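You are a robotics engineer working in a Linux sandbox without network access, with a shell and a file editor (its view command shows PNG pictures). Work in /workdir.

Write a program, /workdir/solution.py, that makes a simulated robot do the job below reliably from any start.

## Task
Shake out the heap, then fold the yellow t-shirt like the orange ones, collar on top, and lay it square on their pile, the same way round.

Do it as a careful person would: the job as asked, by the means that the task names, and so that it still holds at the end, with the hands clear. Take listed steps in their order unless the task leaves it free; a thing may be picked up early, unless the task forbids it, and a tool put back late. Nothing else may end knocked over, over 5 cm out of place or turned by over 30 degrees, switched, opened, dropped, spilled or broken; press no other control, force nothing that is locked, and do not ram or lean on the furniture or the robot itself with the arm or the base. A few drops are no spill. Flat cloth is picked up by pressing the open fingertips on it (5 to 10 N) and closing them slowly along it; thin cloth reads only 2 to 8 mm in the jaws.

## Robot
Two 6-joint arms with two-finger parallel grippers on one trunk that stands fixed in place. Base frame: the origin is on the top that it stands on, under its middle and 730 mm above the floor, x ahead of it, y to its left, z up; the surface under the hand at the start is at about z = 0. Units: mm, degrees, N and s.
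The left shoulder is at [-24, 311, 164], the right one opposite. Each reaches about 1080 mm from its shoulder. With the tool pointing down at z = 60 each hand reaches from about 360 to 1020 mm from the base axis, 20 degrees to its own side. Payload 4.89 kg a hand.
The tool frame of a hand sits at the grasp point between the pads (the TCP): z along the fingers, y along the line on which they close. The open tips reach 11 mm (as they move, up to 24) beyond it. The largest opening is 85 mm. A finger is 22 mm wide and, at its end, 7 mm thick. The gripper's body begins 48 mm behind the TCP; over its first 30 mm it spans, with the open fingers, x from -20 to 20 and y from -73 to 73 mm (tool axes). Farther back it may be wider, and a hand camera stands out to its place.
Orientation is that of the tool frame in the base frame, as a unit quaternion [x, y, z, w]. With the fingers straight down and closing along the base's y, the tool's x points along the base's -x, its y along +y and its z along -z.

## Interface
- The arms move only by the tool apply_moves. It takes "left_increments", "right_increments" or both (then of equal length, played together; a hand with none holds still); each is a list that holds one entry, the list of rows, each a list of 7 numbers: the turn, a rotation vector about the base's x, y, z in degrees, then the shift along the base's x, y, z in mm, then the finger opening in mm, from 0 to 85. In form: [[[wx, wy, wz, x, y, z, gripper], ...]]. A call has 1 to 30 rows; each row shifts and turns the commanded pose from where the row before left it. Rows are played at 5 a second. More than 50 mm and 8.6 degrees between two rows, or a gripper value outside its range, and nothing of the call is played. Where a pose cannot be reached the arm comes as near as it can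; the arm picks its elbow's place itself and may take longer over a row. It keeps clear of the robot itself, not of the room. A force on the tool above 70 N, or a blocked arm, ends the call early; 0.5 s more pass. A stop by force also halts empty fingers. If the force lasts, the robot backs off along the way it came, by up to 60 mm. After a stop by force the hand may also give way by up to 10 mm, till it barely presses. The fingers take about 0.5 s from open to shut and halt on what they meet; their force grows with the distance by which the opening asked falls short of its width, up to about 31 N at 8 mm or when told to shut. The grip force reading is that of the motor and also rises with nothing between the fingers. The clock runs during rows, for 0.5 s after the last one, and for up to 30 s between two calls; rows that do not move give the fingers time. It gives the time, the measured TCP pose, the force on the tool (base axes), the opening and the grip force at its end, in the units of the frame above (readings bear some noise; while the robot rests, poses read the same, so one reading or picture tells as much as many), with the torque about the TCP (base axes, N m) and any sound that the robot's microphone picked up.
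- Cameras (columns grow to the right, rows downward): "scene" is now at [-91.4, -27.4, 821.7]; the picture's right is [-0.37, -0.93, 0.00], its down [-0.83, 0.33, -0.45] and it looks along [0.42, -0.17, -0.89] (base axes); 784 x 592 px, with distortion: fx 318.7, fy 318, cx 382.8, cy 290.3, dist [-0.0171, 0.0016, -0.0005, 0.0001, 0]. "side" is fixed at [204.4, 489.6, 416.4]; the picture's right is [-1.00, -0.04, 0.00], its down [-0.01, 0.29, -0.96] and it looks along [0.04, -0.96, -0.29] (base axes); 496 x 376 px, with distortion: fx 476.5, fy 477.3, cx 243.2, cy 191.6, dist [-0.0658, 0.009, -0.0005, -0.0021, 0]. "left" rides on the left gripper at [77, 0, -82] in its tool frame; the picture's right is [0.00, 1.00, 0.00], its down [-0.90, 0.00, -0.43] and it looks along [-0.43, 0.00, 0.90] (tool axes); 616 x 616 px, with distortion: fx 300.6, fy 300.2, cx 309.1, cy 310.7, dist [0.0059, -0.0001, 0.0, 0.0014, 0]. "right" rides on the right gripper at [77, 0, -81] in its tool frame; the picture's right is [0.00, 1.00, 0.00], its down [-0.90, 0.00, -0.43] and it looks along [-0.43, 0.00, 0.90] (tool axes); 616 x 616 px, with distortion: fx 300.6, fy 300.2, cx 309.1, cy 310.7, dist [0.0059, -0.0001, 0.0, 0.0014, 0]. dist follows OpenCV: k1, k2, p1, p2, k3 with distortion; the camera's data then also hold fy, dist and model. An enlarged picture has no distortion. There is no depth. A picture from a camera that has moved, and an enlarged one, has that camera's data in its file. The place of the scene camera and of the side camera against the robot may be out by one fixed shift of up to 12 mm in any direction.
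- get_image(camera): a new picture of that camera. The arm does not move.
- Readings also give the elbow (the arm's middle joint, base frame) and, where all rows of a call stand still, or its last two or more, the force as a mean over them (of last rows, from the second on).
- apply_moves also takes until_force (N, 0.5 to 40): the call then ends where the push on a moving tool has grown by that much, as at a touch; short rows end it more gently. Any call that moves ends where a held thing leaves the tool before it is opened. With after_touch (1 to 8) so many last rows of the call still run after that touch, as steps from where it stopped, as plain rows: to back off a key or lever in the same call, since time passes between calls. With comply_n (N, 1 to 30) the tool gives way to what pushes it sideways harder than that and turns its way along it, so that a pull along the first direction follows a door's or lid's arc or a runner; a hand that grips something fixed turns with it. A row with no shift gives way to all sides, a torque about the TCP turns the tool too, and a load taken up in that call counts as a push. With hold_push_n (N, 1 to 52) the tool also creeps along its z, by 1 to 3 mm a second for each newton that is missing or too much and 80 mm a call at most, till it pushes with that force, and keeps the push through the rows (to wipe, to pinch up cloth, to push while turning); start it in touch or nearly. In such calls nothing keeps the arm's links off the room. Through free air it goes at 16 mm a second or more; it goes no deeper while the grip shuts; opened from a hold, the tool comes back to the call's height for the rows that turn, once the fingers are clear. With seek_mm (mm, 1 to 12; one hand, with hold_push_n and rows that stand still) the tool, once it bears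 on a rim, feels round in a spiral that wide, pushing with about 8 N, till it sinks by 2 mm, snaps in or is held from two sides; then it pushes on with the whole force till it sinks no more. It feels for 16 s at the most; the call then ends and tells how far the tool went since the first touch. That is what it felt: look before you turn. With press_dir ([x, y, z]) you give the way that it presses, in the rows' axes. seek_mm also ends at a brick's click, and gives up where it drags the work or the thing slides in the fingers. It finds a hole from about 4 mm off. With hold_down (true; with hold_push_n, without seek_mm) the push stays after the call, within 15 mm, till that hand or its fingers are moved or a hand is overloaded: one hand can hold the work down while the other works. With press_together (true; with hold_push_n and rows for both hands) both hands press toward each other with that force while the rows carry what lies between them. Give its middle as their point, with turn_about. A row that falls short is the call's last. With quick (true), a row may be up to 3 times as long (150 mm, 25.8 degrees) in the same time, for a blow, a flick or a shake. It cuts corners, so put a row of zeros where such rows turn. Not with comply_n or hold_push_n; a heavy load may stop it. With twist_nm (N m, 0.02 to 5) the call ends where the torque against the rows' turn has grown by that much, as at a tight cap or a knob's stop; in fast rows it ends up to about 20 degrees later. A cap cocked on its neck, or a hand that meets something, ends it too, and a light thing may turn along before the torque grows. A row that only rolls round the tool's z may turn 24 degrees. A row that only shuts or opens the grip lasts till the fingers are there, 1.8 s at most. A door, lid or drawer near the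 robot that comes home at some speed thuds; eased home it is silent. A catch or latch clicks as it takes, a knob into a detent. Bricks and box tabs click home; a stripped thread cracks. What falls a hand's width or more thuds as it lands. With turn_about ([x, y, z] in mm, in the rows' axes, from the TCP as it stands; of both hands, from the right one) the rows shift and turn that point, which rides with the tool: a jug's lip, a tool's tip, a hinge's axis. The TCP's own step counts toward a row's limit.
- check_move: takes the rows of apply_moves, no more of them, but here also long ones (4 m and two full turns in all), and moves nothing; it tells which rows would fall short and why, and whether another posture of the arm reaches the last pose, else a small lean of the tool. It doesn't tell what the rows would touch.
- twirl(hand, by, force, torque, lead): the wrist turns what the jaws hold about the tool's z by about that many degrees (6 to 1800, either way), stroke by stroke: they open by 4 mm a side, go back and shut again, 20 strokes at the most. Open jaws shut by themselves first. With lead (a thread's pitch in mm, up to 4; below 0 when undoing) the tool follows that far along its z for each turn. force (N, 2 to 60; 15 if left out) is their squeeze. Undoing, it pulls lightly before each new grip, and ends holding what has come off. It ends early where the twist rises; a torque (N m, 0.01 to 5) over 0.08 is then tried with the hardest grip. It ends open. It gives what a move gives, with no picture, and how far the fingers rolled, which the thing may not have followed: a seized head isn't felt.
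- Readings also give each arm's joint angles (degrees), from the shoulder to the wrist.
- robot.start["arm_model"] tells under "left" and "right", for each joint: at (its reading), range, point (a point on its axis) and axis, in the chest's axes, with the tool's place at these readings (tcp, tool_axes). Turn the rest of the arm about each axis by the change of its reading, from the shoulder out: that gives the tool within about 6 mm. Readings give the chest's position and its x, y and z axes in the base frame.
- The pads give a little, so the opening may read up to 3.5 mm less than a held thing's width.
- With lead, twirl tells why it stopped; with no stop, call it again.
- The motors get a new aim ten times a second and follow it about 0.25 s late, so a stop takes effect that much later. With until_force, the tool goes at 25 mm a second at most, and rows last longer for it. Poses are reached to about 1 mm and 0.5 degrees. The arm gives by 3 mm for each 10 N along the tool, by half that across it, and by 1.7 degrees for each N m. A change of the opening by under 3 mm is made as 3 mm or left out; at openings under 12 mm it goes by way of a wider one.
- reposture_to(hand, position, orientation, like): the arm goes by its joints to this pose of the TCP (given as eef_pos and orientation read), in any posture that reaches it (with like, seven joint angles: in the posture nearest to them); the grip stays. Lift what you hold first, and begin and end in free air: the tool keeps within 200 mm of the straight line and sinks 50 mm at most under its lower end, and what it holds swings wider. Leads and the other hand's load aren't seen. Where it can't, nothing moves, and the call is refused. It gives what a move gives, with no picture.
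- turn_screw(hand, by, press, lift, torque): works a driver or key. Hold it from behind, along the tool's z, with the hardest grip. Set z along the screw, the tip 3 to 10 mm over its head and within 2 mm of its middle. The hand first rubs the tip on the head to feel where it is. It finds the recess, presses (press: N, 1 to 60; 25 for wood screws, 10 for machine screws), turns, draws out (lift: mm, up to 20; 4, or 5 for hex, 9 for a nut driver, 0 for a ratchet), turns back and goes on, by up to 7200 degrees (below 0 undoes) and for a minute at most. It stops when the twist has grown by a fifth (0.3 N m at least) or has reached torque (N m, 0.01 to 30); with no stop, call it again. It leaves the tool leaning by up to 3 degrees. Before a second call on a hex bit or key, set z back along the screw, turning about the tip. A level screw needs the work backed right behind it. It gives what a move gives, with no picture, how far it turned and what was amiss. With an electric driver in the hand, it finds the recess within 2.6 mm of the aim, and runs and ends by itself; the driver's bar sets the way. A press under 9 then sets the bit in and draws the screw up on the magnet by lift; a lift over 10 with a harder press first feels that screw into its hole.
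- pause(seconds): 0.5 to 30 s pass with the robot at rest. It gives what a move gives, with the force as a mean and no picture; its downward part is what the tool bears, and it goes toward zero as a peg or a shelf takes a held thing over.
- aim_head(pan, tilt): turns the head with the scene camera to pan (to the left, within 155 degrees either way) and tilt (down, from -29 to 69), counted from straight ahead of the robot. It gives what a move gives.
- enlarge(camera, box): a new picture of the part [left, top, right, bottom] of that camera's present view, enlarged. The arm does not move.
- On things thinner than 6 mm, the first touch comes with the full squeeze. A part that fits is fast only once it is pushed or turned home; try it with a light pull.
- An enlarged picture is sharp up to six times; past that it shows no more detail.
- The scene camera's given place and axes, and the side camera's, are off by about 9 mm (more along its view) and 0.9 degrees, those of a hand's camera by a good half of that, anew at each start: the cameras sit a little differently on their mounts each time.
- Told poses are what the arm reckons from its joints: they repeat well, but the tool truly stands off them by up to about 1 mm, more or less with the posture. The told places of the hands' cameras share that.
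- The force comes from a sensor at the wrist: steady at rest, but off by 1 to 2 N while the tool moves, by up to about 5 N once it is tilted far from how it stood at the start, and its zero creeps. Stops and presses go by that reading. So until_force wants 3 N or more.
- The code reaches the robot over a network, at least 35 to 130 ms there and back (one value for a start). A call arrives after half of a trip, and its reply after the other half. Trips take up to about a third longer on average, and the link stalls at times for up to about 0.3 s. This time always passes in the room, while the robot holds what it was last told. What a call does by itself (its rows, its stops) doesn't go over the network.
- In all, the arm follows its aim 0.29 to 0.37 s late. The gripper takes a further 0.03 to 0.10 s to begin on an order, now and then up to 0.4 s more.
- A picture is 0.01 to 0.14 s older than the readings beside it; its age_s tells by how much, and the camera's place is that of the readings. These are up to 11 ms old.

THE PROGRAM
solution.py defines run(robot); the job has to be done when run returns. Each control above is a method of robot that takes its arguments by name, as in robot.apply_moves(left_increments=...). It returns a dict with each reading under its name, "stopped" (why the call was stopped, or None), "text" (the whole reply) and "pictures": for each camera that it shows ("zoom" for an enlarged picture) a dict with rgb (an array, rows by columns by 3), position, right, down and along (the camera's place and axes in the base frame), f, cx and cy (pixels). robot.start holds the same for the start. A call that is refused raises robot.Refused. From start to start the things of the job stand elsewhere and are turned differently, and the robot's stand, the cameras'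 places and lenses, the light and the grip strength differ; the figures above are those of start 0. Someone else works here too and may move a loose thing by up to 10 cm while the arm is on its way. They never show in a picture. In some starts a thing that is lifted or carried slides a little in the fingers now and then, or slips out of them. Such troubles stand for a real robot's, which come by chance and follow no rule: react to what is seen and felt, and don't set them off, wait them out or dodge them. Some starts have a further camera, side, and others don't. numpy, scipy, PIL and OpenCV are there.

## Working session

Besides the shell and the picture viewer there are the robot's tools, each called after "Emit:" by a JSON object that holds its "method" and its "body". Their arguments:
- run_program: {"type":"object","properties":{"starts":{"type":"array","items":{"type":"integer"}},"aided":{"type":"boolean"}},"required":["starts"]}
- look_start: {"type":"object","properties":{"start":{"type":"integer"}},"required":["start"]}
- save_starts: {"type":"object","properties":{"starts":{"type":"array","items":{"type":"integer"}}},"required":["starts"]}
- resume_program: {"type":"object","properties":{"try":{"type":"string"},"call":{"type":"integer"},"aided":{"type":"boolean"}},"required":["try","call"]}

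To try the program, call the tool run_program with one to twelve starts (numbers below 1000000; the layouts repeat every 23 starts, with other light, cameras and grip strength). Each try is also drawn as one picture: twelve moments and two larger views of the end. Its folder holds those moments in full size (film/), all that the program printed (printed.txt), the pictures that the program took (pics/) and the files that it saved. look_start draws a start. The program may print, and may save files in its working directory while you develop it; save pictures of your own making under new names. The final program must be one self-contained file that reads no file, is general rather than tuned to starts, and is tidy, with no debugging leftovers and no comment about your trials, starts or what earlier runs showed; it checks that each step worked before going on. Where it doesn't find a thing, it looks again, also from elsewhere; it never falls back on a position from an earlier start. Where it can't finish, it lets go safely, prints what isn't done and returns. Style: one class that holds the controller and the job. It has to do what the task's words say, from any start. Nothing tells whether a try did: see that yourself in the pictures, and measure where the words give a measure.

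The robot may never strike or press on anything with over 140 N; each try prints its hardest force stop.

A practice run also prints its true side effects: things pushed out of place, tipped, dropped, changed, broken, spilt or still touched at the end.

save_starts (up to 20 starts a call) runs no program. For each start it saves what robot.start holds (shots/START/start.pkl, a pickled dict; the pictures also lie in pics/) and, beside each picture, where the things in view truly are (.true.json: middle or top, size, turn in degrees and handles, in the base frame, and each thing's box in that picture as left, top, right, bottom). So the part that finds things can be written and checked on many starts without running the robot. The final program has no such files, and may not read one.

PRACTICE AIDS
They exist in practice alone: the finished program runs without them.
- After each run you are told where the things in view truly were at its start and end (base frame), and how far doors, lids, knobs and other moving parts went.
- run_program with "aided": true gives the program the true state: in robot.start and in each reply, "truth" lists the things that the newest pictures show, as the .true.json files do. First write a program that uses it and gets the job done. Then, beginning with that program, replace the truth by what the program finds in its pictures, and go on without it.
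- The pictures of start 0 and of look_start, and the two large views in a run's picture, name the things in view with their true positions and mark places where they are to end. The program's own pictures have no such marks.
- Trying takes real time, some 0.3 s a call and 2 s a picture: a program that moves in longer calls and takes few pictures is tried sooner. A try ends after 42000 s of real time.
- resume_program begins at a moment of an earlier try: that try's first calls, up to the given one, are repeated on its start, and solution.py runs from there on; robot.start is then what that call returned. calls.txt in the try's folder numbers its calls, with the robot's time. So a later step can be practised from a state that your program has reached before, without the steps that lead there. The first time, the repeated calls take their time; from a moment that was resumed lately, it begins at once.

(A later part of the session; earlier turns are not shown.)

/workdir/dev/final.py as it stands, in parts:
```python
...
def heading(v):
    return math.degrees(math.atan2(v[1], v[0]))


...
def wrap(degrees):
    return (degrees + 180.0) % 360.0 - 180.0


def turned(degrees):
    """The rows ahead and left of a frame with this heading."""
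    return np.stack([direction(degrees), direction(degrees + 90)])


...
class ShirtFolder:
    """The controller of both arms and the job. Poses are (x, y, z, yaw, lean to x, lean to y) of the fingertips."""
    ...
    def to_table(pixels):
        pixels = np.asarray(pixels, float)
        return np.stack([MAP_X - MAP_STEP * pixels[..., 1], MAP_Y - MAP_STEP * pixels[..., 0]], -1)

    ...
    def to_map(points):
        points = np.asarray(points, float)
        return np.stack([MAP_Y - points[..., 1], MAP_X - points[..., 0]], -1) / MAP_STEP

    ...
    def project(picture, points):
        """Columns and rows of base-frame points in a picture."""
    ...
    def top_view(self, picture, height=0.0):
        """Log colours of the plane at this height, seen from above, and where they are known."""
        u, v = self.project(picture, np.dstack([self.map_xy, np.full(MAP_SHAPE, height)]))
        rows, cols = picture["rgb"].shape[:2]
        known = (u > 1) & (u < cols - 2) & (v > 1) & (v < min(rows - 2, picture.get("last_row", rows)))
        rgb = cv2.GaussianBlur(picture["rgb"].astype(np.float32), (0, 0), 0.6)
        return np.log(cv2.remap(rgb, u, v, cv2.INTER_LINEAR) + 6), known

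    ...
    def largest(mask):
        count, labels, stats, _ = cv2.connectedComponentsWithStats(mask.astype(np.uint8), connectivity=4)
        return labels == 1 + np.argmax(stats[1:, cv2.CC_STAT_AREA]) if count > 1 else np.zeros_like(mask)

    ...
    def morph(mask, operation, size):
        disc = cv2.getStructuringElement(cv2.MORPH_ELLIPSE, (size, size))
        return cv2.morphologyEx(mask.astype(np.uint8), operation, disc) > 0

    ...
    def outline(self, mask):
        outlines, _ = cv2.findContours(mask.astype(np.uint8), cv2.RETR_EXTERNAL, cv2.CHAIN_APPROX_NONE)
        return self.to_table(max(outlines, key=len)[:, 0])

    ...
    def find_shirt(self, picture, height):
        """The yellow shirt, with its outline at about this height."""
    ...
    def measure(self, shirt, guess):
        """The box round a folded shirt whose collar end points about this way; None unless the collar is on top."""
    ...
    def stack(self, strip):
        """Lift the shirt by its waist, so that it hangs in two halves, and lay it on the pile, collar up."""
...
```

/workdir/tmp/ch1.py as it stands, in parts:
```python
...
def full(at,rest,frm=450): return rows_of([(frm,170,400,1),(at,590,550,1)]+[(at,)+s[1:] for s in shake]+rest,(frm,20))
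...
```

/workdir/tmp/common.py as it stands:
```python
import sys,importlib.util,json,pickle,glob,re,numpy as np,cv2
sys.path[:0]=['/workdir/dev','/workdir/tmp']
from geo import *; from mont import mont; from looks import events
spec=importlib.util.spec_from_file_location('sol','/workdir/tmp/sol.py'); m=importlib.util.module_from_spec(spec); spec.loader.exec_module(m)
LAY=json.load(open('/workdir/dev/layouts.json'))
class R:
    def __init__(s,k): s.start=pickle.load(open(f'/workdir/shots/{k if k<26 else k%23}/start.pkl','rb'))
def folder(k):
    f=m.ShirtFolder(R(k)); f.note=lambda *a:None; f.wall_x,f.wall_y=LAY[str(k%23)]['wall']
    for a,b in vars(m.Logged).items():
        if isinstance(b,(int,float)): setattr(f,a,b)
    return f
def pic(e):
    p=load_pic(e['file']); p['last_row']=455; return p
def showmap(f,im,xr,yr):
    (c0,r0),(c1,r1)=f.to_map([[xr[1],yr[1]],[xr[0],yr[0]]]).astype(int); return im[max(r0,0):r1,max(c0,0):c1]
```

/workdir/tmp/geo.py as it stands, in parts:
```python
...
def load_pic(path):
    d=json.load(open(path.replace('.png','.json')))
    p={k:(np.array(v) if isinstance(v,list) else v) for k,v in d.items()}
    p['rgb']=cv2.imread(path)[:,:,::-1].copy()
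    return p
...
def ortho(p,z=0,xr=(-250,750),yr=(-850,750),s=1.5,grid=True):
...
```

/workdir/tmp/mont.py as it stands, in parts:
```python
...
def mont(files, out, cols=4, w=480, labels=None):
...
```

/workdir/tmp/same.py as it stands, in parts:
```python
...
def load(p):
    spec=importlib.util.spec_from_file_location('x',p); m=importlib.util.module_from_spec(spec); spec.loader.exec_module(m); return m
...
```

Emit:
{"method": "run_program", "body": {"starts": [64206,78387,65104,48870,49791,40273,26103,35521,25219,31488,80552,54903], "aided": false}}

```text
start 64206: the program ran to its end; ended at 346 s after 128 calls; force stops 0; side effects: none; picture: runs/026_start64206/film.png
truly, at the start (base frame, mm): yellow t-shirt middle [233.0, -87.0, 35.0], its own corners (two of the hem, then the upper outer ends) [[238.0, -6.0, 2.0], [256.0, -82.0, 1.0], [135.0, -104.0, 1.0], [306.0, -26.0, 3.0]], the middle of its top edge [180.0, -178.0, 2.0], 17% lying open
truly, at the end (base frame, mm): yellow t-shirt middle [139.0, 225.0, 60.0], its own corners (two of the hem, then the upper outer ends) [[249.0, 292.0, 55.0], [249.0, 211.0, 57.0], [191.0, 233.0, 54.0], [179.0, 167.0, 66.0]], the middle of its top edge [262.0, 236.0, 53.0], 26% lying open; folded orange t-shirt middle [147.0, 211.0, 37.0], turned -86.0 degrees; folded orange t-shirt middle [148.0, 206.0, 16.0], turned -88.0 degrees
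Going on from a fresh look: the shirt does not lie square on the pile.

start 78387: the program ran to its end; ended at 307 s after 122 calls; force stops 0; side effects: none; picture: runs/026_start78387/film.png
truly, at the start (base frame, mm): yellow t-shirt middle [263.0, -119.0, 35.0], its own corners (two of the hem, then the upper outer ends) [[259.0, -200.0, 2.0], [240.0, -124.0, 1.0], [361.0, -102.0, 1.0], [190.0, -180.0, 3.0]], the middle of its top edge [316.0, -28.0, 2.0], 17% lying open; folded orange t-shirt middle [232.0, 190.0, 37.0], turned -90.0 degrees; folded orange t-shirt middle [230.0, 181.0, 16.0], turned -92.0 degrees; laundry board middle [231.0, 183.0, 3.0], turned -91.0 degrees; blue shorts middle [502.0, 333.0, 33.0], its own corners (two of the hem, then the upper outer ends) [[554.0, 324.0, 1.0], [549.0, 441.0, 1.0], [441.0, 456.0, 3.0], [414.0, 306.0, 3.0]], the middle of its top edge [485.0, 411.0, 1.0], 18% lying open
truly, at the end (base frame, mm): yellow t-shirt middle [223.0, 192.0, 61.0], its own corners (two of the hem, then the upper outer ends) [[338.0, 286.0, 56.0], [334.0, 196.0, 55.0], [266.0, 226.0, 52.0], [264.0, 144.0, 74.0]], the middle of its top edge [342.0, 190.0, 54.0], 28% lying open; folded orange t-shirt middle [232.0, 190.0, 37.0], turned -90.0 degrees; folded orange t-shirt middle [230.0, 181.0, 16.0], turned -92.0 degrees

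start 65104: the program ran to its end; ended at 234 s after 94 calls; force stops 0; side effects: none; picture: runs/026_start65104/film.png
truly, at the start (base frame, mm): yellow t-shirt middle [283.0, -137.0, 35.0], its own corners (two of the hem, then the upper outer ends) [[288.0, -56.0, 2.0], [306.0, -132.0, 1.0], [185.0, -153.0, 1.0], [356.0, -76.0, 3.0]], the middle of its top edge [230.0, -228.0, 2.0], 17% lying open; folded orange t-shirt middle [267.0, 136.0, 37.0], turned -91.0 degrees; folded orange t-shirt middle [265.0, 126.0, 16.0], turned -94.0 degrees
truly, at the end (base frame, mm): yellow t-shirt middle [260.0, 135.0, 61.0], its own corners (two of the hem, then the upper outer ends) [[384.0, 183.0, 55.0], [370.0, 56.0, 65.0], [299.0, 171.0, 64.0], [313.0, 143.0, 52.0]], the middle of its top edge [374.0, 130.0, 54.0], 26% lying open; folded orange t-shirt middle [267.0, 136.0, 37.0], turned -91.0 degrees; folded orange t-shirt middle [264.0, 126.0, 16.0], turned -94.0 degrees

start 48870: the program ran to its end; ended at 290 s after 111 calls; force stops 0; side effects: none; picture: runs/026_start48870/film.png
truly, at the start (base frame, mm): yellow t-shirt middle [213.0, -169.0, 35.0], its own corners (two of the hem, then the upper outer ends) [[209.0, -250.0, 2.0], [190.0, -174.0, 1.0], [311.0, -152.0, 1.0], [140.0, -230.0, 3.0]], the middle of its top edge [266.0, -78.0, 2.0], 17% lying open; blue shorts middle [452.0, 283.0, 33.0], its own corners (two of the hem, then the upper outer ends) [[504.0, 274.0, 1.0], [499.0, 391.0, 1.0], [391.0, 406.0, 3.0], [364.0, 256.0, 3.0]], the middle of its top edge [435.0, 361.0, 1.0], 18% lying open; folded orange t-shirt middle [135.0, 210.0, 37.0], turned -94.0 degrees
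truly, at the end (base frame, mm): yellow t-shirt middle [124.0, 206.0, 59.0], its own corners (two of the hem, then the upper outer ends) [[256.0, 256.0, 63.0], [237.0, 160.0, 59.0], [177.0, 222.0, 59.0], [146.0, 155.0, 63.0]], the middle of its top edge [240.0, 196.0, 57.0], 27% lying open; folded orange t-shirt middle [135.0, 210.0, 37.0], turned -94.0 degrees; folded orange t-shirt middle [133.0, 199.0, 16.0], turned -96.0 degrees

start 49791: the program ran to its end; ended at 147 s after 62 calls; force stops 0; side effects: none; picture: runs/026_start49791/film.png
truly, at the start (base frame, mm): yellow t-shirt middle [233.0, -187.0, 35.0], its own corners (two of the hem, then the upper outer ends) [[238.0, -106.0, 2.0], [256.0, -182.0, 1.0], [135.0, -204.0, 1.0], [306.0, -126.0, 3.0]], the middle of its top edge [180.0, -278.0, 2.0], 17% lying open
truly, at the end (base frame, mm): yellow t-shirt middle [138.0, 212.0, 61.0], its own corners (two of the hem, then the upper outer ends) [[251.0, 240.0, 54.0], [251.0, 173.0, 57.0], [187.0, 242.0, 56.0], [189.0, 156.0, 67.0]], the middle of its top edge [254.0, 217.0, 54.0], 27% lying open; folded orange t-shirt middle [146.0, 212.0, 37.0], turned -86.0 degrees; folded orange t-shirt middle [146.0, 206.0, 16.0], turned -89.0 degrees

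start 40273: the program ran to its end; ended at 403 s after 155 calls; force stops 0; side effects: none; picture: runs/026_start40273/film.png
truly, at the start (base frame, mm): yellow t-shirt middle [283.0, -137.0, 35.0], its own corners (two of the hem, then the upper outer ends) [[288.0, -56.0, 2.0], [306.0, -132.0, 1.0], [185.0, -153.0, 1.0], [356.0, -76.0, 3.0]], the middle of its top edge [230.0, -228.0, 2.0], 17% lying open; folded orange t-shirt middle [248.0, 127.0, 37.0], turned -88.0 degrees; folded orange t-shirt middle [246.0, 119.0, 16.0], turned -90.0 degrees; laundry board middle [247.0, 120.0, 3.0], turned -89.0 degrees; blue shorts middle [502.0, 333.0, 33.0], its own corners (two of the hem, then the upper outer ends) [[554.0, 324.0, 1.0], [549.0, 441.0, 1.0], [441.0, 456.0, 3.0], [414.0, 306.0, 3.0]], the middle of its top edge [485.0, 411.0, 1.0], 18% lying open
truly, at the end (base frame, mm): yellow t-shirt middle [246.0, 128.0, 62.0], its own corners (two of the hem, then the upper outer ends) [[351.0, 217.0, 51.0], [335.0, 70.0, 57.0], [312.0, 165.0, 63.0], [285.0, 155.0, 54.0]], the middle of its top edge [361.0, 128.0, 49.0], 28% lying open; folded orange t-shirt middle [248.0, 127.0, 37.0], turned -88.0 degrees; folded orange t-shirt middle [246.0, 119.0, 16.0], turned -90.0 degrees
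Going on from a fresh look: the shirt on the pile is not folded neatly.

start 26103: the program ran to its end; ended at 348 s after 132 calls; force stops 0; side effects: none; picture: runs/026_start26103/film.png
truly, at the start (base frame, mm): yellow t-shirt middle [213.0, -69.0, 35.0], its own corners (two of the hem, then the upper outer ends) [[209.0, -150.0, 2.0], [190.0, -74.0, 1.0], [311.0, -52.0, 1.0], [140.0, -130.0, 3.0]], the middle of its top edge [266.0, 22.0, 2.0], 17% lying open; folded orange t-shirt middle [160.0, 201.0, 37.0], turned -91.0 degrees; blue shorts middle [452.0, 383.0, 33.0], its own corners (two of the hem, then the upper outer ends) [[504.0, 374.0, 1.0], [499.0, 491.0, 1.0], [391.0, 506.0, 3.0], [364.0, 356.0, 3.0]], the middle of its top edge [435.0, 461.0, 1.0], 18% lying open; folded orange t-shirt middle [158.0, 191.0, 16.0], turned -93.0 degrees; laundry board middle [159.0, 194.0, 3.0], turned -92.0 degrees
truly, at the end (base frame, mm): yellow t-shirt middle [153.0, 211.0, 61.0], its own corners (two of the hem, then the upper outer ends) [[257.0, 249.0, 59.0], [267.0, 134.0, 59.0], [194.0, 265.0, 65.0], [216.0, 223.0, 53.0]], the middle of its top edge [275.0, 207.0, 50.0], 27% lying open; folded orange t-shirt middle [160.0, 201.0, 37.0], turned -91.0 degrees; folded orange t-shirt middle [158.0, 192.0, 16.0], turned -93.0 degrees
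Going on from a fresh look: the shirt does not lie square on the pile.

start 35521: the program ran to its end; ended at 266 s after 106 calls; force stops 0; side effects: none; picture: runs/026_start35521/film.png
truly, at the start (base frame, mm): yellow t-shirt middle [283.0, -137.0, 35.0], its own corners (two of the hem, then the upper outer ends) [[288.0, -56.0, 2.0], [306.0, -132.0, 1.0], [185.0, -153.0, 1.0], [356.0, -76.0, 3.0]], the middle of its top edge [230.0, -228.0, 2.0], 17% lying open
truly, at the end (base frame, mm): yellow t-shirt middle [221.0, 207.0, 59.0], its own corners (two of the hem, then the upper outer ends) [[317.0, 269.0, 56.0], [353.0, 152.0, 60.0], [253.0, 263.0, 64.0], [277.0, 188.0, 52.0]], the middle of its top edge [339.0, 230.0, 50.0], 28% lying open; folded orange t-shirt middle [226.0, 205.0, 37.0], turned -75.0 degrees; folded orange t-shirt middle [229.0, 204.0, 16.0], turned -78.0 degrees

start 25219: the program ran to its end; ended at 187 s after 78 calls; force stops 0; side effects: none; picture: runs/026_start25219/film.png
truly, at the start (base frame, mm): yellow t-shirt middle [233.0, -187.0, 35.0], its own corners (two of the hem, then the upper outer ends) [[238.0, -106.0, 2.0], [256.0, -182.0, 1.0], [135.0, -204.0, 1.0], [306.0, -126.0, 3.0]], the middle of its top edge [180.0, -278.0, 2.0], 17% lying open; blue shorts middle [452.0, 283.0, 33.0], its own corners (two of the hem, then the upper outer ends) [[504.0, 274.0, 1.0], [499.0, 391.0, 1.0], [391.0, 406.0, 3.0], [364.0, 256.0, 3.0]], the middle of its top edge [435.0, 361.0, 1.0], 18% lying open
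truly, at the end (base frame, mm): yellow t-shirt middle [128.0, 206.0, 61.0], its own corners (two of the hem, then the upper outer ends) [[238.0, 240.0, 59.0], [245.0, 156.0, 52.0], [184.0, 229.0, 63.0], [163.0, 187.0, 71.0]], the middle of its top edge [241.0, 211.0, 55.0], 27% lying open; folded orange t-shirt middle [140.0, 208.0, 37.0], turned -86.0 degrees; folded orange t-shirt middle [141.0, 202.0, 16.0], turned -89.0 degrees

start 31488: the program ran to its end; ended at 270 s after 112 calls; force stops 0; side effects: none; picture: runs/026_start31488/film.png
truly, at the start (base frame, mm): yellow t-shirt middle [113.0, -169.0, 35.0], its own corners (two of the hem, then the upper outer ends) [[109.0, -250.0, 2.0], [90.0, -174.0, 1.0], [211.0, -152.0, 1.0], [40.0, -230.0, 3.0]], the middle of its top edge [166.0, -78.0, 2.0], 17% lying open
truly, at the end (base frame, mm): yellow t-shirt middle [49.0, 202.0, 61.0], its own corners (two of the hem, then the upper outer ends) [[179.0, 285.0, 63.0], [154.0, 169.0, 52.0], [105.0, 253.0, 55.0], [84.0, 160.0, 74.0]], the middle of its top edge [164.0, 179.0, 51.0], 27% lying open; folded orange t-shirt middle [68.0, 198.0, 37.0], turned -92.0 degrees; folded orange t-shirt middle [66.0, 188.0, 16.0], turned -95.0 degrees

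start 80552: the program ran to its end; ended at 336 s after 126 calls; force stops 0; side effects: none; picture: runs/026_start80552/film.png
truly, at the start (base frame, mm): yellow t-shirt middle [283.0, -137.0, 35.0], its own corners (two of the hem, then the upper outer ends) [[288.0, -56.0, 2.0], [306.0, -132.0, 1.0], [185.0, -153.0, 1.0], [356.0, -76.0, 3.0]], the middle of its top edge [230.0, -228.0, 2.0], 17% lying open
truly, at the end (base frame, mm): yellow t-shirt middle [177.0, 227.0, 60.0], its own corners (two of the hem, then the upper outer ends) [[286.0, 268.0, 56.0], [303.0, 154.0, 60.0], [204.0, 293.0, 63.0], [240.0, 196.0, 55.0]], the middle of its top edge [297.0, 218.0, 55.0], 27% lying open; folded orange t-shirt middle [192.0, 220.0, 37.0], turned -90.0 degrees; folded orange t-shirt middle [190.0, 212.0, 16.0], turned -92.0 degrees

start 54903: the program ran to its end; ended at 154 s after 63 calls; force stops 0; side effects: none; picture: runs/026_start54903/film.png
truly, at the start (base frame, mm): yellow t-shirt middle [263.0, -119.0, 35.0], its own corners (two of the hem, then the upper outer ends) [[259.0, -200.0, 2.0], [240.0, -124.0, 1.0], [361.0, -102.0, 1.0], [190.0, -180.0, 3.0]], the middle of its top edge [316.0, -28.0, 1.0], 17% lying open; folded orange t-shirt middle [274.0, 109.0, 37.0], turned -88.0 degrees; folded orange t-shirt middle [272.0, 102.0, 16.0], turned -90.0 degrees; laundry board middle [273.0, 103.0, 3.0], turned -89.0 degrees
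truly, at the end (base frame, mm): yellow t-shirt middle [265.0, 110.0, 60.0], its own corners (two of the hem, then the upper outer ends) [[377.0, 219.0, 56.0], [371.0, 107.0, 62.0], [312.0, 124.0, 60.0], [306.0, 82.0, 73.0]], the middle of its top edge [383.0, 116.0, 54.0], 29% lying open; folded orange t-shirt middle [274.0, 109.0, 37.0], turned -88.0 degrees; folded orange t-shirt middle [272.0, 102.0, 16.0], turned -90.0 degrees
```

```bash
cd /workdir; cat tmp/endcrop.py; ls runs/026_start64206 runs/026_start64206/film; ls runs/026_start64206/pics | tail -6; for d in runs/026_*; do echo $d; cat $d/printed.txt; done
```

```text
import sys,glob,numpy as np,cv2
from PIL import Image,ImageDraw
run=sys.argv[1]; starts=sys.argv[2:]
tiles=[]
for s in starts:
    im=np.array(Image.open(f'runs/{run}_start{s}/film.png').convert('RGB'))
    sub=im[600:1000,55:585]
    f=sub.astype(float)+6
    red=np.log(f[...,0]/f[...,1]); blue=np.log(f[...,1]/f[...,2])
    y=((blue-1.5*red)>0.35)&(blue>0.55)
    y=cv2.morphologyEx(y.astype(np.uint8),cv2.MORPH_OPEN,np.ones((7,7)))
    n,l,st,c=cv2.connectedComponentsWithStats(y)
    k=1+np.argmax(st[1:,4]); cx,cy=c[k]
    crop=cv2.getRectSubPix(sub,(150,150),(float(cx),float(cy)))
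    t=Image.fromarray(crop).resize((450,450),Image.LANCZOS); ImageDraw.Draw(t).text((4,4),s,fill=(255,255,255)); tiles.append(np.array(t))
while len(tiles)%4: tiles.append(np.zeros_like(tiles[0]))
Image.fromarray(np.vstack([np.hstack(tiles[i:i+4]) for i in range(0,len(tiles),4)])).save('tmp/ends.png')
runs/026_start64206:
calls.txt
film
film.png
pics
printed.txt
solution.py

runs/026_start64206/film:
00_0s.png
01_19s.png
02_49s.png
03_75s.png
04_96s.png
05_109s.png
06_135s.png
07_164s.png
08_204s.png
09_258s.png
10_305s.png
11_346s.png
149_right.json
149_right.png
150_left.json
150_left.png
160_left.json
160_left.png
runs/026_start25219
runs/026_start26103
Going on from a fresh look: the shirt does not lie square on the pile.
runs/026_start31488
runs/026_start35521
runs/026_start40273
Going on from a fresh look: the shirt on the pile is not folded neatly.
runs/026_start48870
runs/026_start49791
runs/026_start54903
runs/026_start64206
Going on from a fresh look: the shirt does not lie square on the pile.
runs/026_start65104
runs/026_start78387
runs/026_start80552
```

View /workdir/runs/026_start31488/film.png

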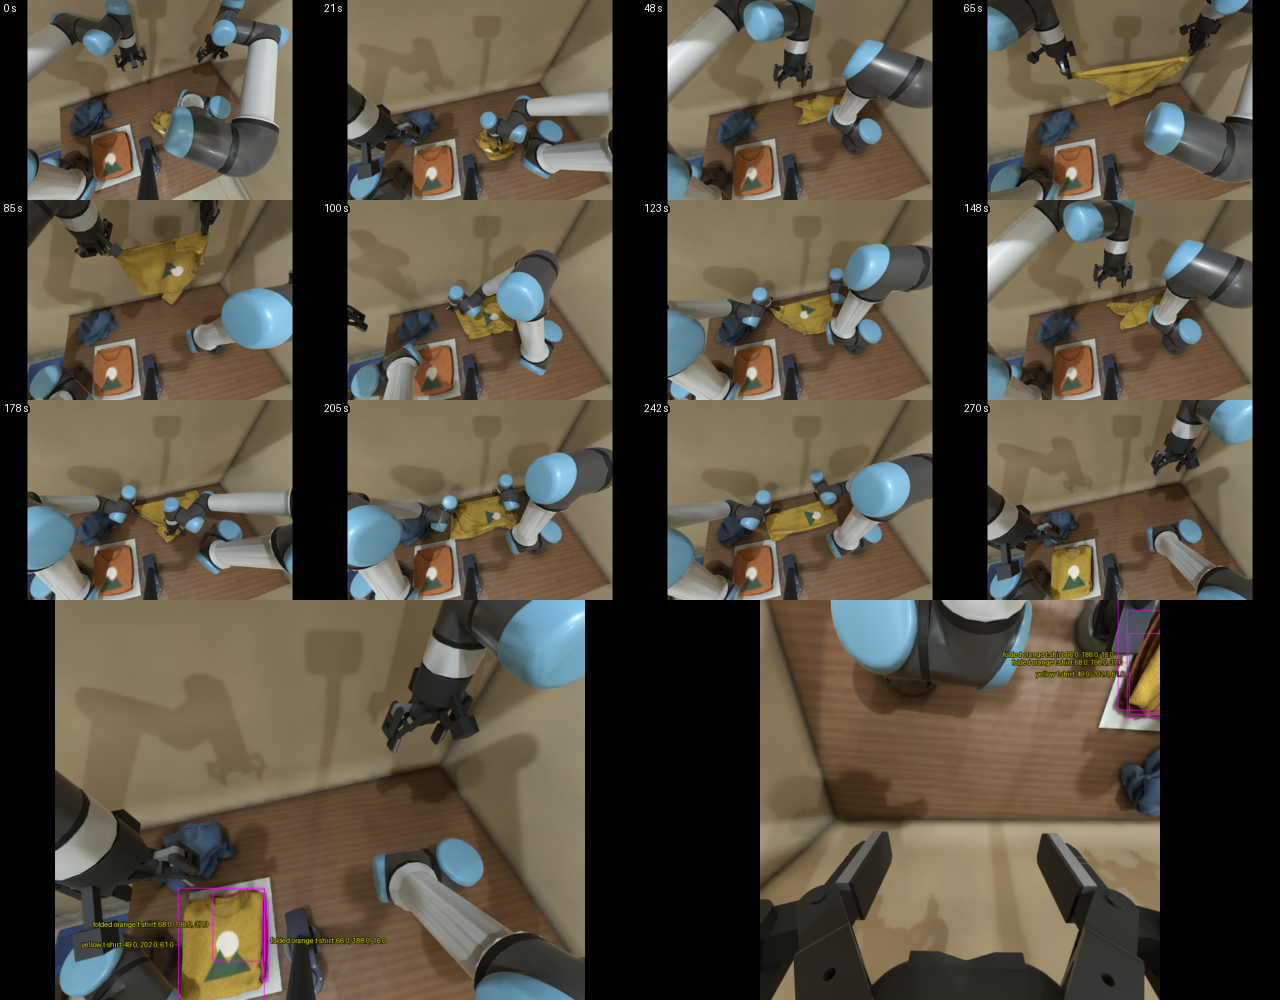

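```bash
cd /workdir; cp dev/final.py tmp/sol.py; cat > tmp/e26.py <<'EOF'
"""end packets of an unaided run in the true pile frame; camera aligned from the run's own survey pictures"""
from common import *
run=sys.argv[1]; T=json.load(open(f'/workdir/tmp/truth{run}.json')); ims=[];lab=[]
for s,(px,py,yaw,mx,my,nx,ny) in T.items():
    d=f'/workdir/runs/{run}_start{s}'; k=int(s)
    f=m.ShirtFolder(R(k)); f.wall_x,f.wall_y=LAY[str(k%23)]['wall']
    files=[x for x in sorted(glob.glob(d+'/pics/*_left.png')) if '/000_' not in x]
    P=[load_pic(x) for x in files[:6]]; c,a=np.array([px,py],float),yaw+90.
    # the two opposite views of the pile
    yaws=[m.heading(p['right'])-90 for p in P]; i=[j for j in range(len(P)-1) if abs(abs(m.wrap(yaws[j]-yaws[j+1]))-180)<15][0]
    V=[cv2.getRectSubPix((lambda l:l[...,0]-l[...,2])(f.top_view(P[j],35.)[0]),(z,z),tuple(f.to_map(c))) for j,z in((i,150),(i+1,120))]
    _,like,_,at=cv2.minMaxLoc(cv2.matchTemplate(*V,cv2.TM_CCOEFF_NORMED)); err=m.turned(yaws[i])@(f.to_table(at)-f.to_table([15,15]))/2
    p=load_pic(files[-1]); p['position']=p['position']-[*err,0]; p['last_row']=455
    Z=66.; shirt=f.find_shirt(p,Z); body=f.largest(f.morph(shirt.mask,cv2.MORPH_OPEN,11)); shirt=shirt._replace(mask=f.largest(shirt.mask&f.morph(body,cv2.MORPH_DILATE,7)))
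    L=(f.outline(shirt.mask)-c)@m.turned(a).T; beyond=np.stack([-L.min(0),L.max(0)])-[122,107.5]; b=f.measure(shirt,a)
    r=lambda v:np.round(v).astype(int).tolist(); fr=lambda x,y:r((np.array([x,y])-c)@m.turned(a).T)
    print(s,'ends',r(beyond[:,0]),'sides',r(beyond[:,1]),'size-pile',r(beyond.sum(0)),'box-pile',r(b.size-[244,215]),'jut',r(b.jutting),'collar',r(b.collar),'turn',r(b.angle-a),'| true middle',fr(mx,my),'neck',fr(nx,ny),'cam',r(err))
    S=0.7; u,v=np.meshgrid(np.arange(165,-165,-S),np.arange(165,-165,-S),indexing='ij')
    x,y=f.project(p,np.dstack([c+np.stack([u,v],-1)@m.turned(a),np.full(u.shape,Z)])); im=cv2.remap(p['rgb'],x,y,cv2.INTER_CUBIC)[:,:,::-1].copy()
    q=lambda u,v:(int((165-v)/S),int((165-u)/S))
    for g,col in((0,(255,255,0)),(25,(0,0,255))): cv2.rectangle(im,q(122+g,107.5+g),q(-122-g,-107.5-g),col,1)
    ims.append(im); lab.append(s)
mont(ims,'/workdir/tmp/m1.png',4,460,lab)
EOF
cat > tmp/truth026.json <<'EOF'
{"64206":[147,211,-86,139,225,262,236],"78387":[232,190,-90,223,192,342,190],"65104":[267,136,-91,260,135,374,130],"48870":[135,210,-94,124,206,240,196],
"49791":[146,212,-86,138,212,254,217],"40273":[248,127,-88,246,128,361,128],"26103":[160,201,-91,153,211,275,207],"35521":[226,205,-75,221,207,339,230],
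"25219":[140,208,-86,128,206,241,211],"31488":[68,198,-92,49,202,164,179],"80552":[192,220,-90,177,227,297,218],"54903":[274,109,-88,265,110,383,116]}
EOF
cd tmp; python3 e26.py 026; cd ..; python3 tmp/endcrop.py 026 64206 78387 65104 48870 49791 40273 26103 35521 25219 31488 80552 54903
```

```text
64206 ends [-1, 3] sides [-22, 10] size-pile [2, -12] box-pile [-12, -23] jut [11, 6] collar 1 turn 0 | true middle [-7, 15] neck [116, 17] cam [1, 12]
78387 ends [4, 0] sides [-8, 10] size-pile [4, 3] box-pile [-14, -17] jut [8, 11] collar 9 turn 4 | true middle [-9, 2] neck [110, 0] cam [-4, 1]
65104 ends [-5, 2] sides [-3, -4] size-pile [-3, -7] box-pile [-18, -21] jut [12, 8] collar 6 turn 1 | true middle [-7, -1] neck [107, -4] cam [6, 4]
48870 ends [0, -8] sides [11, -7] size-pile [-8, 4] box-pile [-21, -17] jut [14, 11] collar 8 turn -4 | true middle [-11, -5] neck [106, -7] cam [8, -3]
49791 ends [0, 0] sides [3, -11] size-pile [0, -9] box-pile [-16, -22] jut [10, 6] collar 4 turn -2 | true middle [-8, 1] neck [108, -3] cam [2, 6]
40273 ends [-3, 9] sides [0, 4] size-pile [5, 3] box-pile [-11, -10] jut [13, 9] collar 17 turn 0 | true middle [-2, 1] neck [113, -3] cam [6, -2]
26103 ends [-2, -1] sides [-15, 3] size-pile [-4, -11] box-pile [-18, -22] jut [10, 7] collar 15 turn 2 | true middle [-7, 10] neck [115, 8] cam [4, 0]
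35521 ends [-1, 7] sides [5, 3] size-pile [6, 8] box-pile [-10, -10] jut [11, 12] collar 7 turn 0 | true middle [-4, 3] neck [116, -5] cam [0, 4]
25219 ends [5, -6] sides [7, -3] size-pile [-1, 4] box-pile [-16, -6] jut [11, 5] collar 3 turn -2 | true middle [-12, -1] neck [101, -4] cam [-12, -1]
31488 ends [12, -11] sides [-1, -4] size-pile [1, -5] box-pile [-16, -14] jut [10, 6] collar 9 turn -4 | true middle [-19, 3] neck [97, -16] cam [-7, 6]
80552 ends [6, -10] sides [-14, 6] size-pile [-4, -7] box-pile [-21, -25] jut [13, 9] collar 16 turn 2 | true middle [-15, 7] neck [105, -2] cam [5, -7]
54903 ends [6, -6] sides [3, 11] size-pile [0, 13] box-pile [-13, -5] jut [9, 10] collar 20 turn 2 | true middle [-9, 1] neck [109, 3] cam [9, 1]
```

View /workdir/tmp/m1.png

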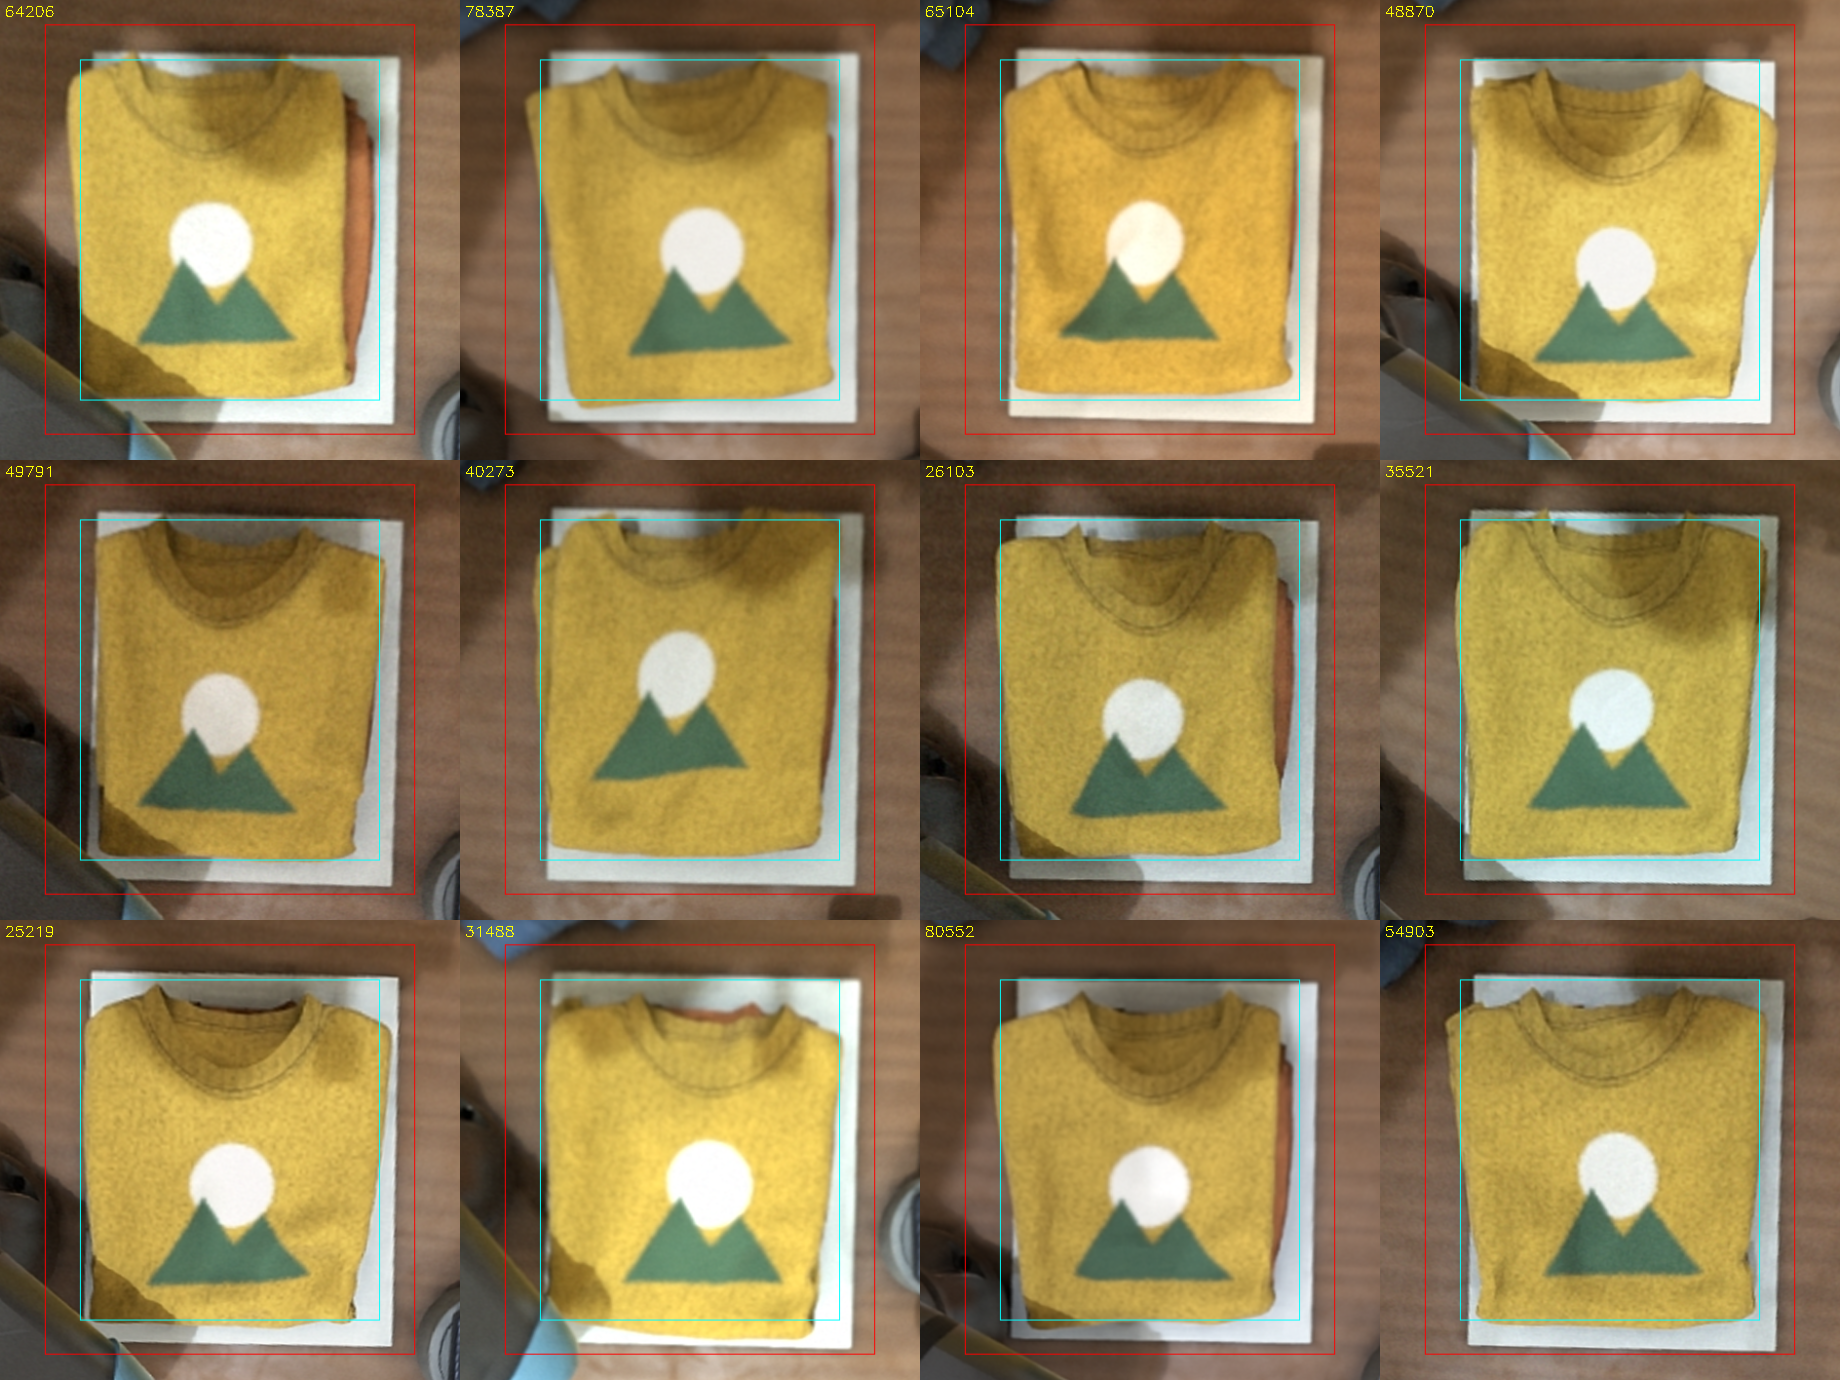

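View /workdir/tmp/ends.png

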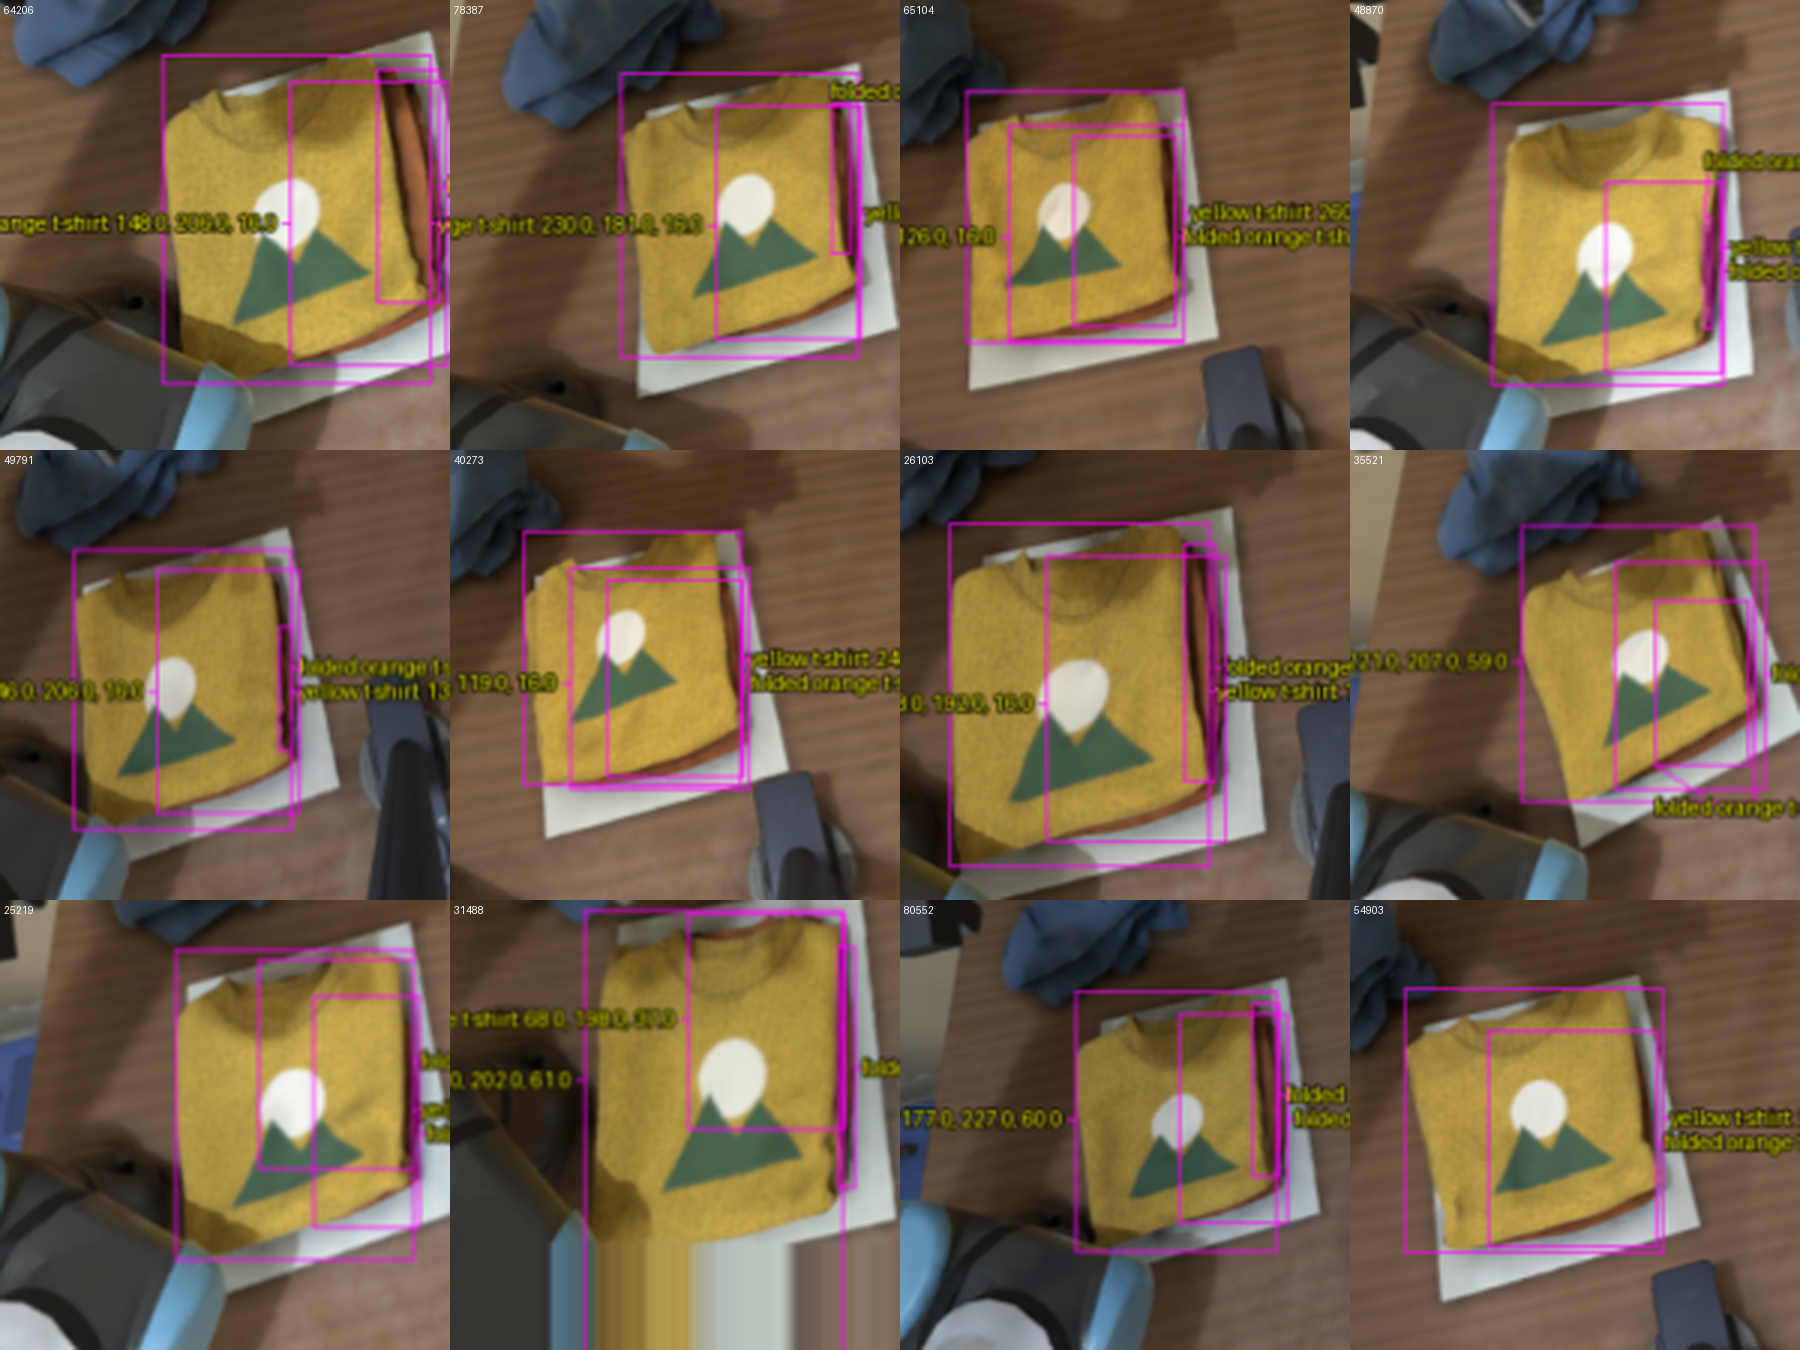

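```bash
cd /workdir; head -12 runs/026_start64206/calls.txt | cut -c1-250; echo; cat runs/026_*/calls.txt | sed -E 's/[-0-9.]+/N/g' | cut -c1-160 | sort | uniq -c | sort -rn | head -20
cat > tmp/t26.py <<'EOF'
"""every look from above in an unaided run"""
from common import *
run=sys.argv[1]; ims=[];lab=[]
for s in sys.argv[2:]:
    for x in sorted(glob.glob(f'/workdir/runs/{run}_start{s}/pics/*.png')):
        if '/000_' in x or 'scene' in x: continue
        p=load_pic(x); pos=p['position']; wx,wy=LAY[str(int(s)%23)]['wall']
        if 'right' in x and abs(pos[1]-wy-400)<30 and abs(pos[0]-(wx-327))<60: ims.append(ortho(p,4,(wx-520,wx+20),(wy,wy+780),2.4)); lab.append(s+' '+x.split('/')[-1][:3])
        elif 'left' in x and pos[1]>40:
            im=ortho(p,60,(pos[0]-150,pos[0]+210),(pos[1]-220,pos[1]+300),1.6); h=cv2.cvtColor(im,cv2.COLOR_BGR2HSV)[60:170,100:220]
            if ((h[...,0]>17)&(h[...,0]<35)&(h[...,1]>120)).mean()>0.4: ims.append(im); lab.append(s+' pile '+x.split('/')[-1][:3])
mont(ims,'/workdir/tmp/m1.png',6,320,lab)
EOF
cd tmp; python3 t26.py 026 64206 40273 26103 78387
```

```text
1 1.2 s aim_head
2 3.6 s apply_moves
3 3.7 s get_image
4 3.8 s get_image
5 6.8 s apply_moves
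6 6.8 s get_image
7 9.5 s apply_moves
8 9.6 s get_image
9 11.2 s apply_moves
10 11.2 s get_image
11 13.9 s apply_moves
12 13.9 s get_image

    939 N N s apply_moves
    338 N N s get_image
     12 N N s aim_head
```

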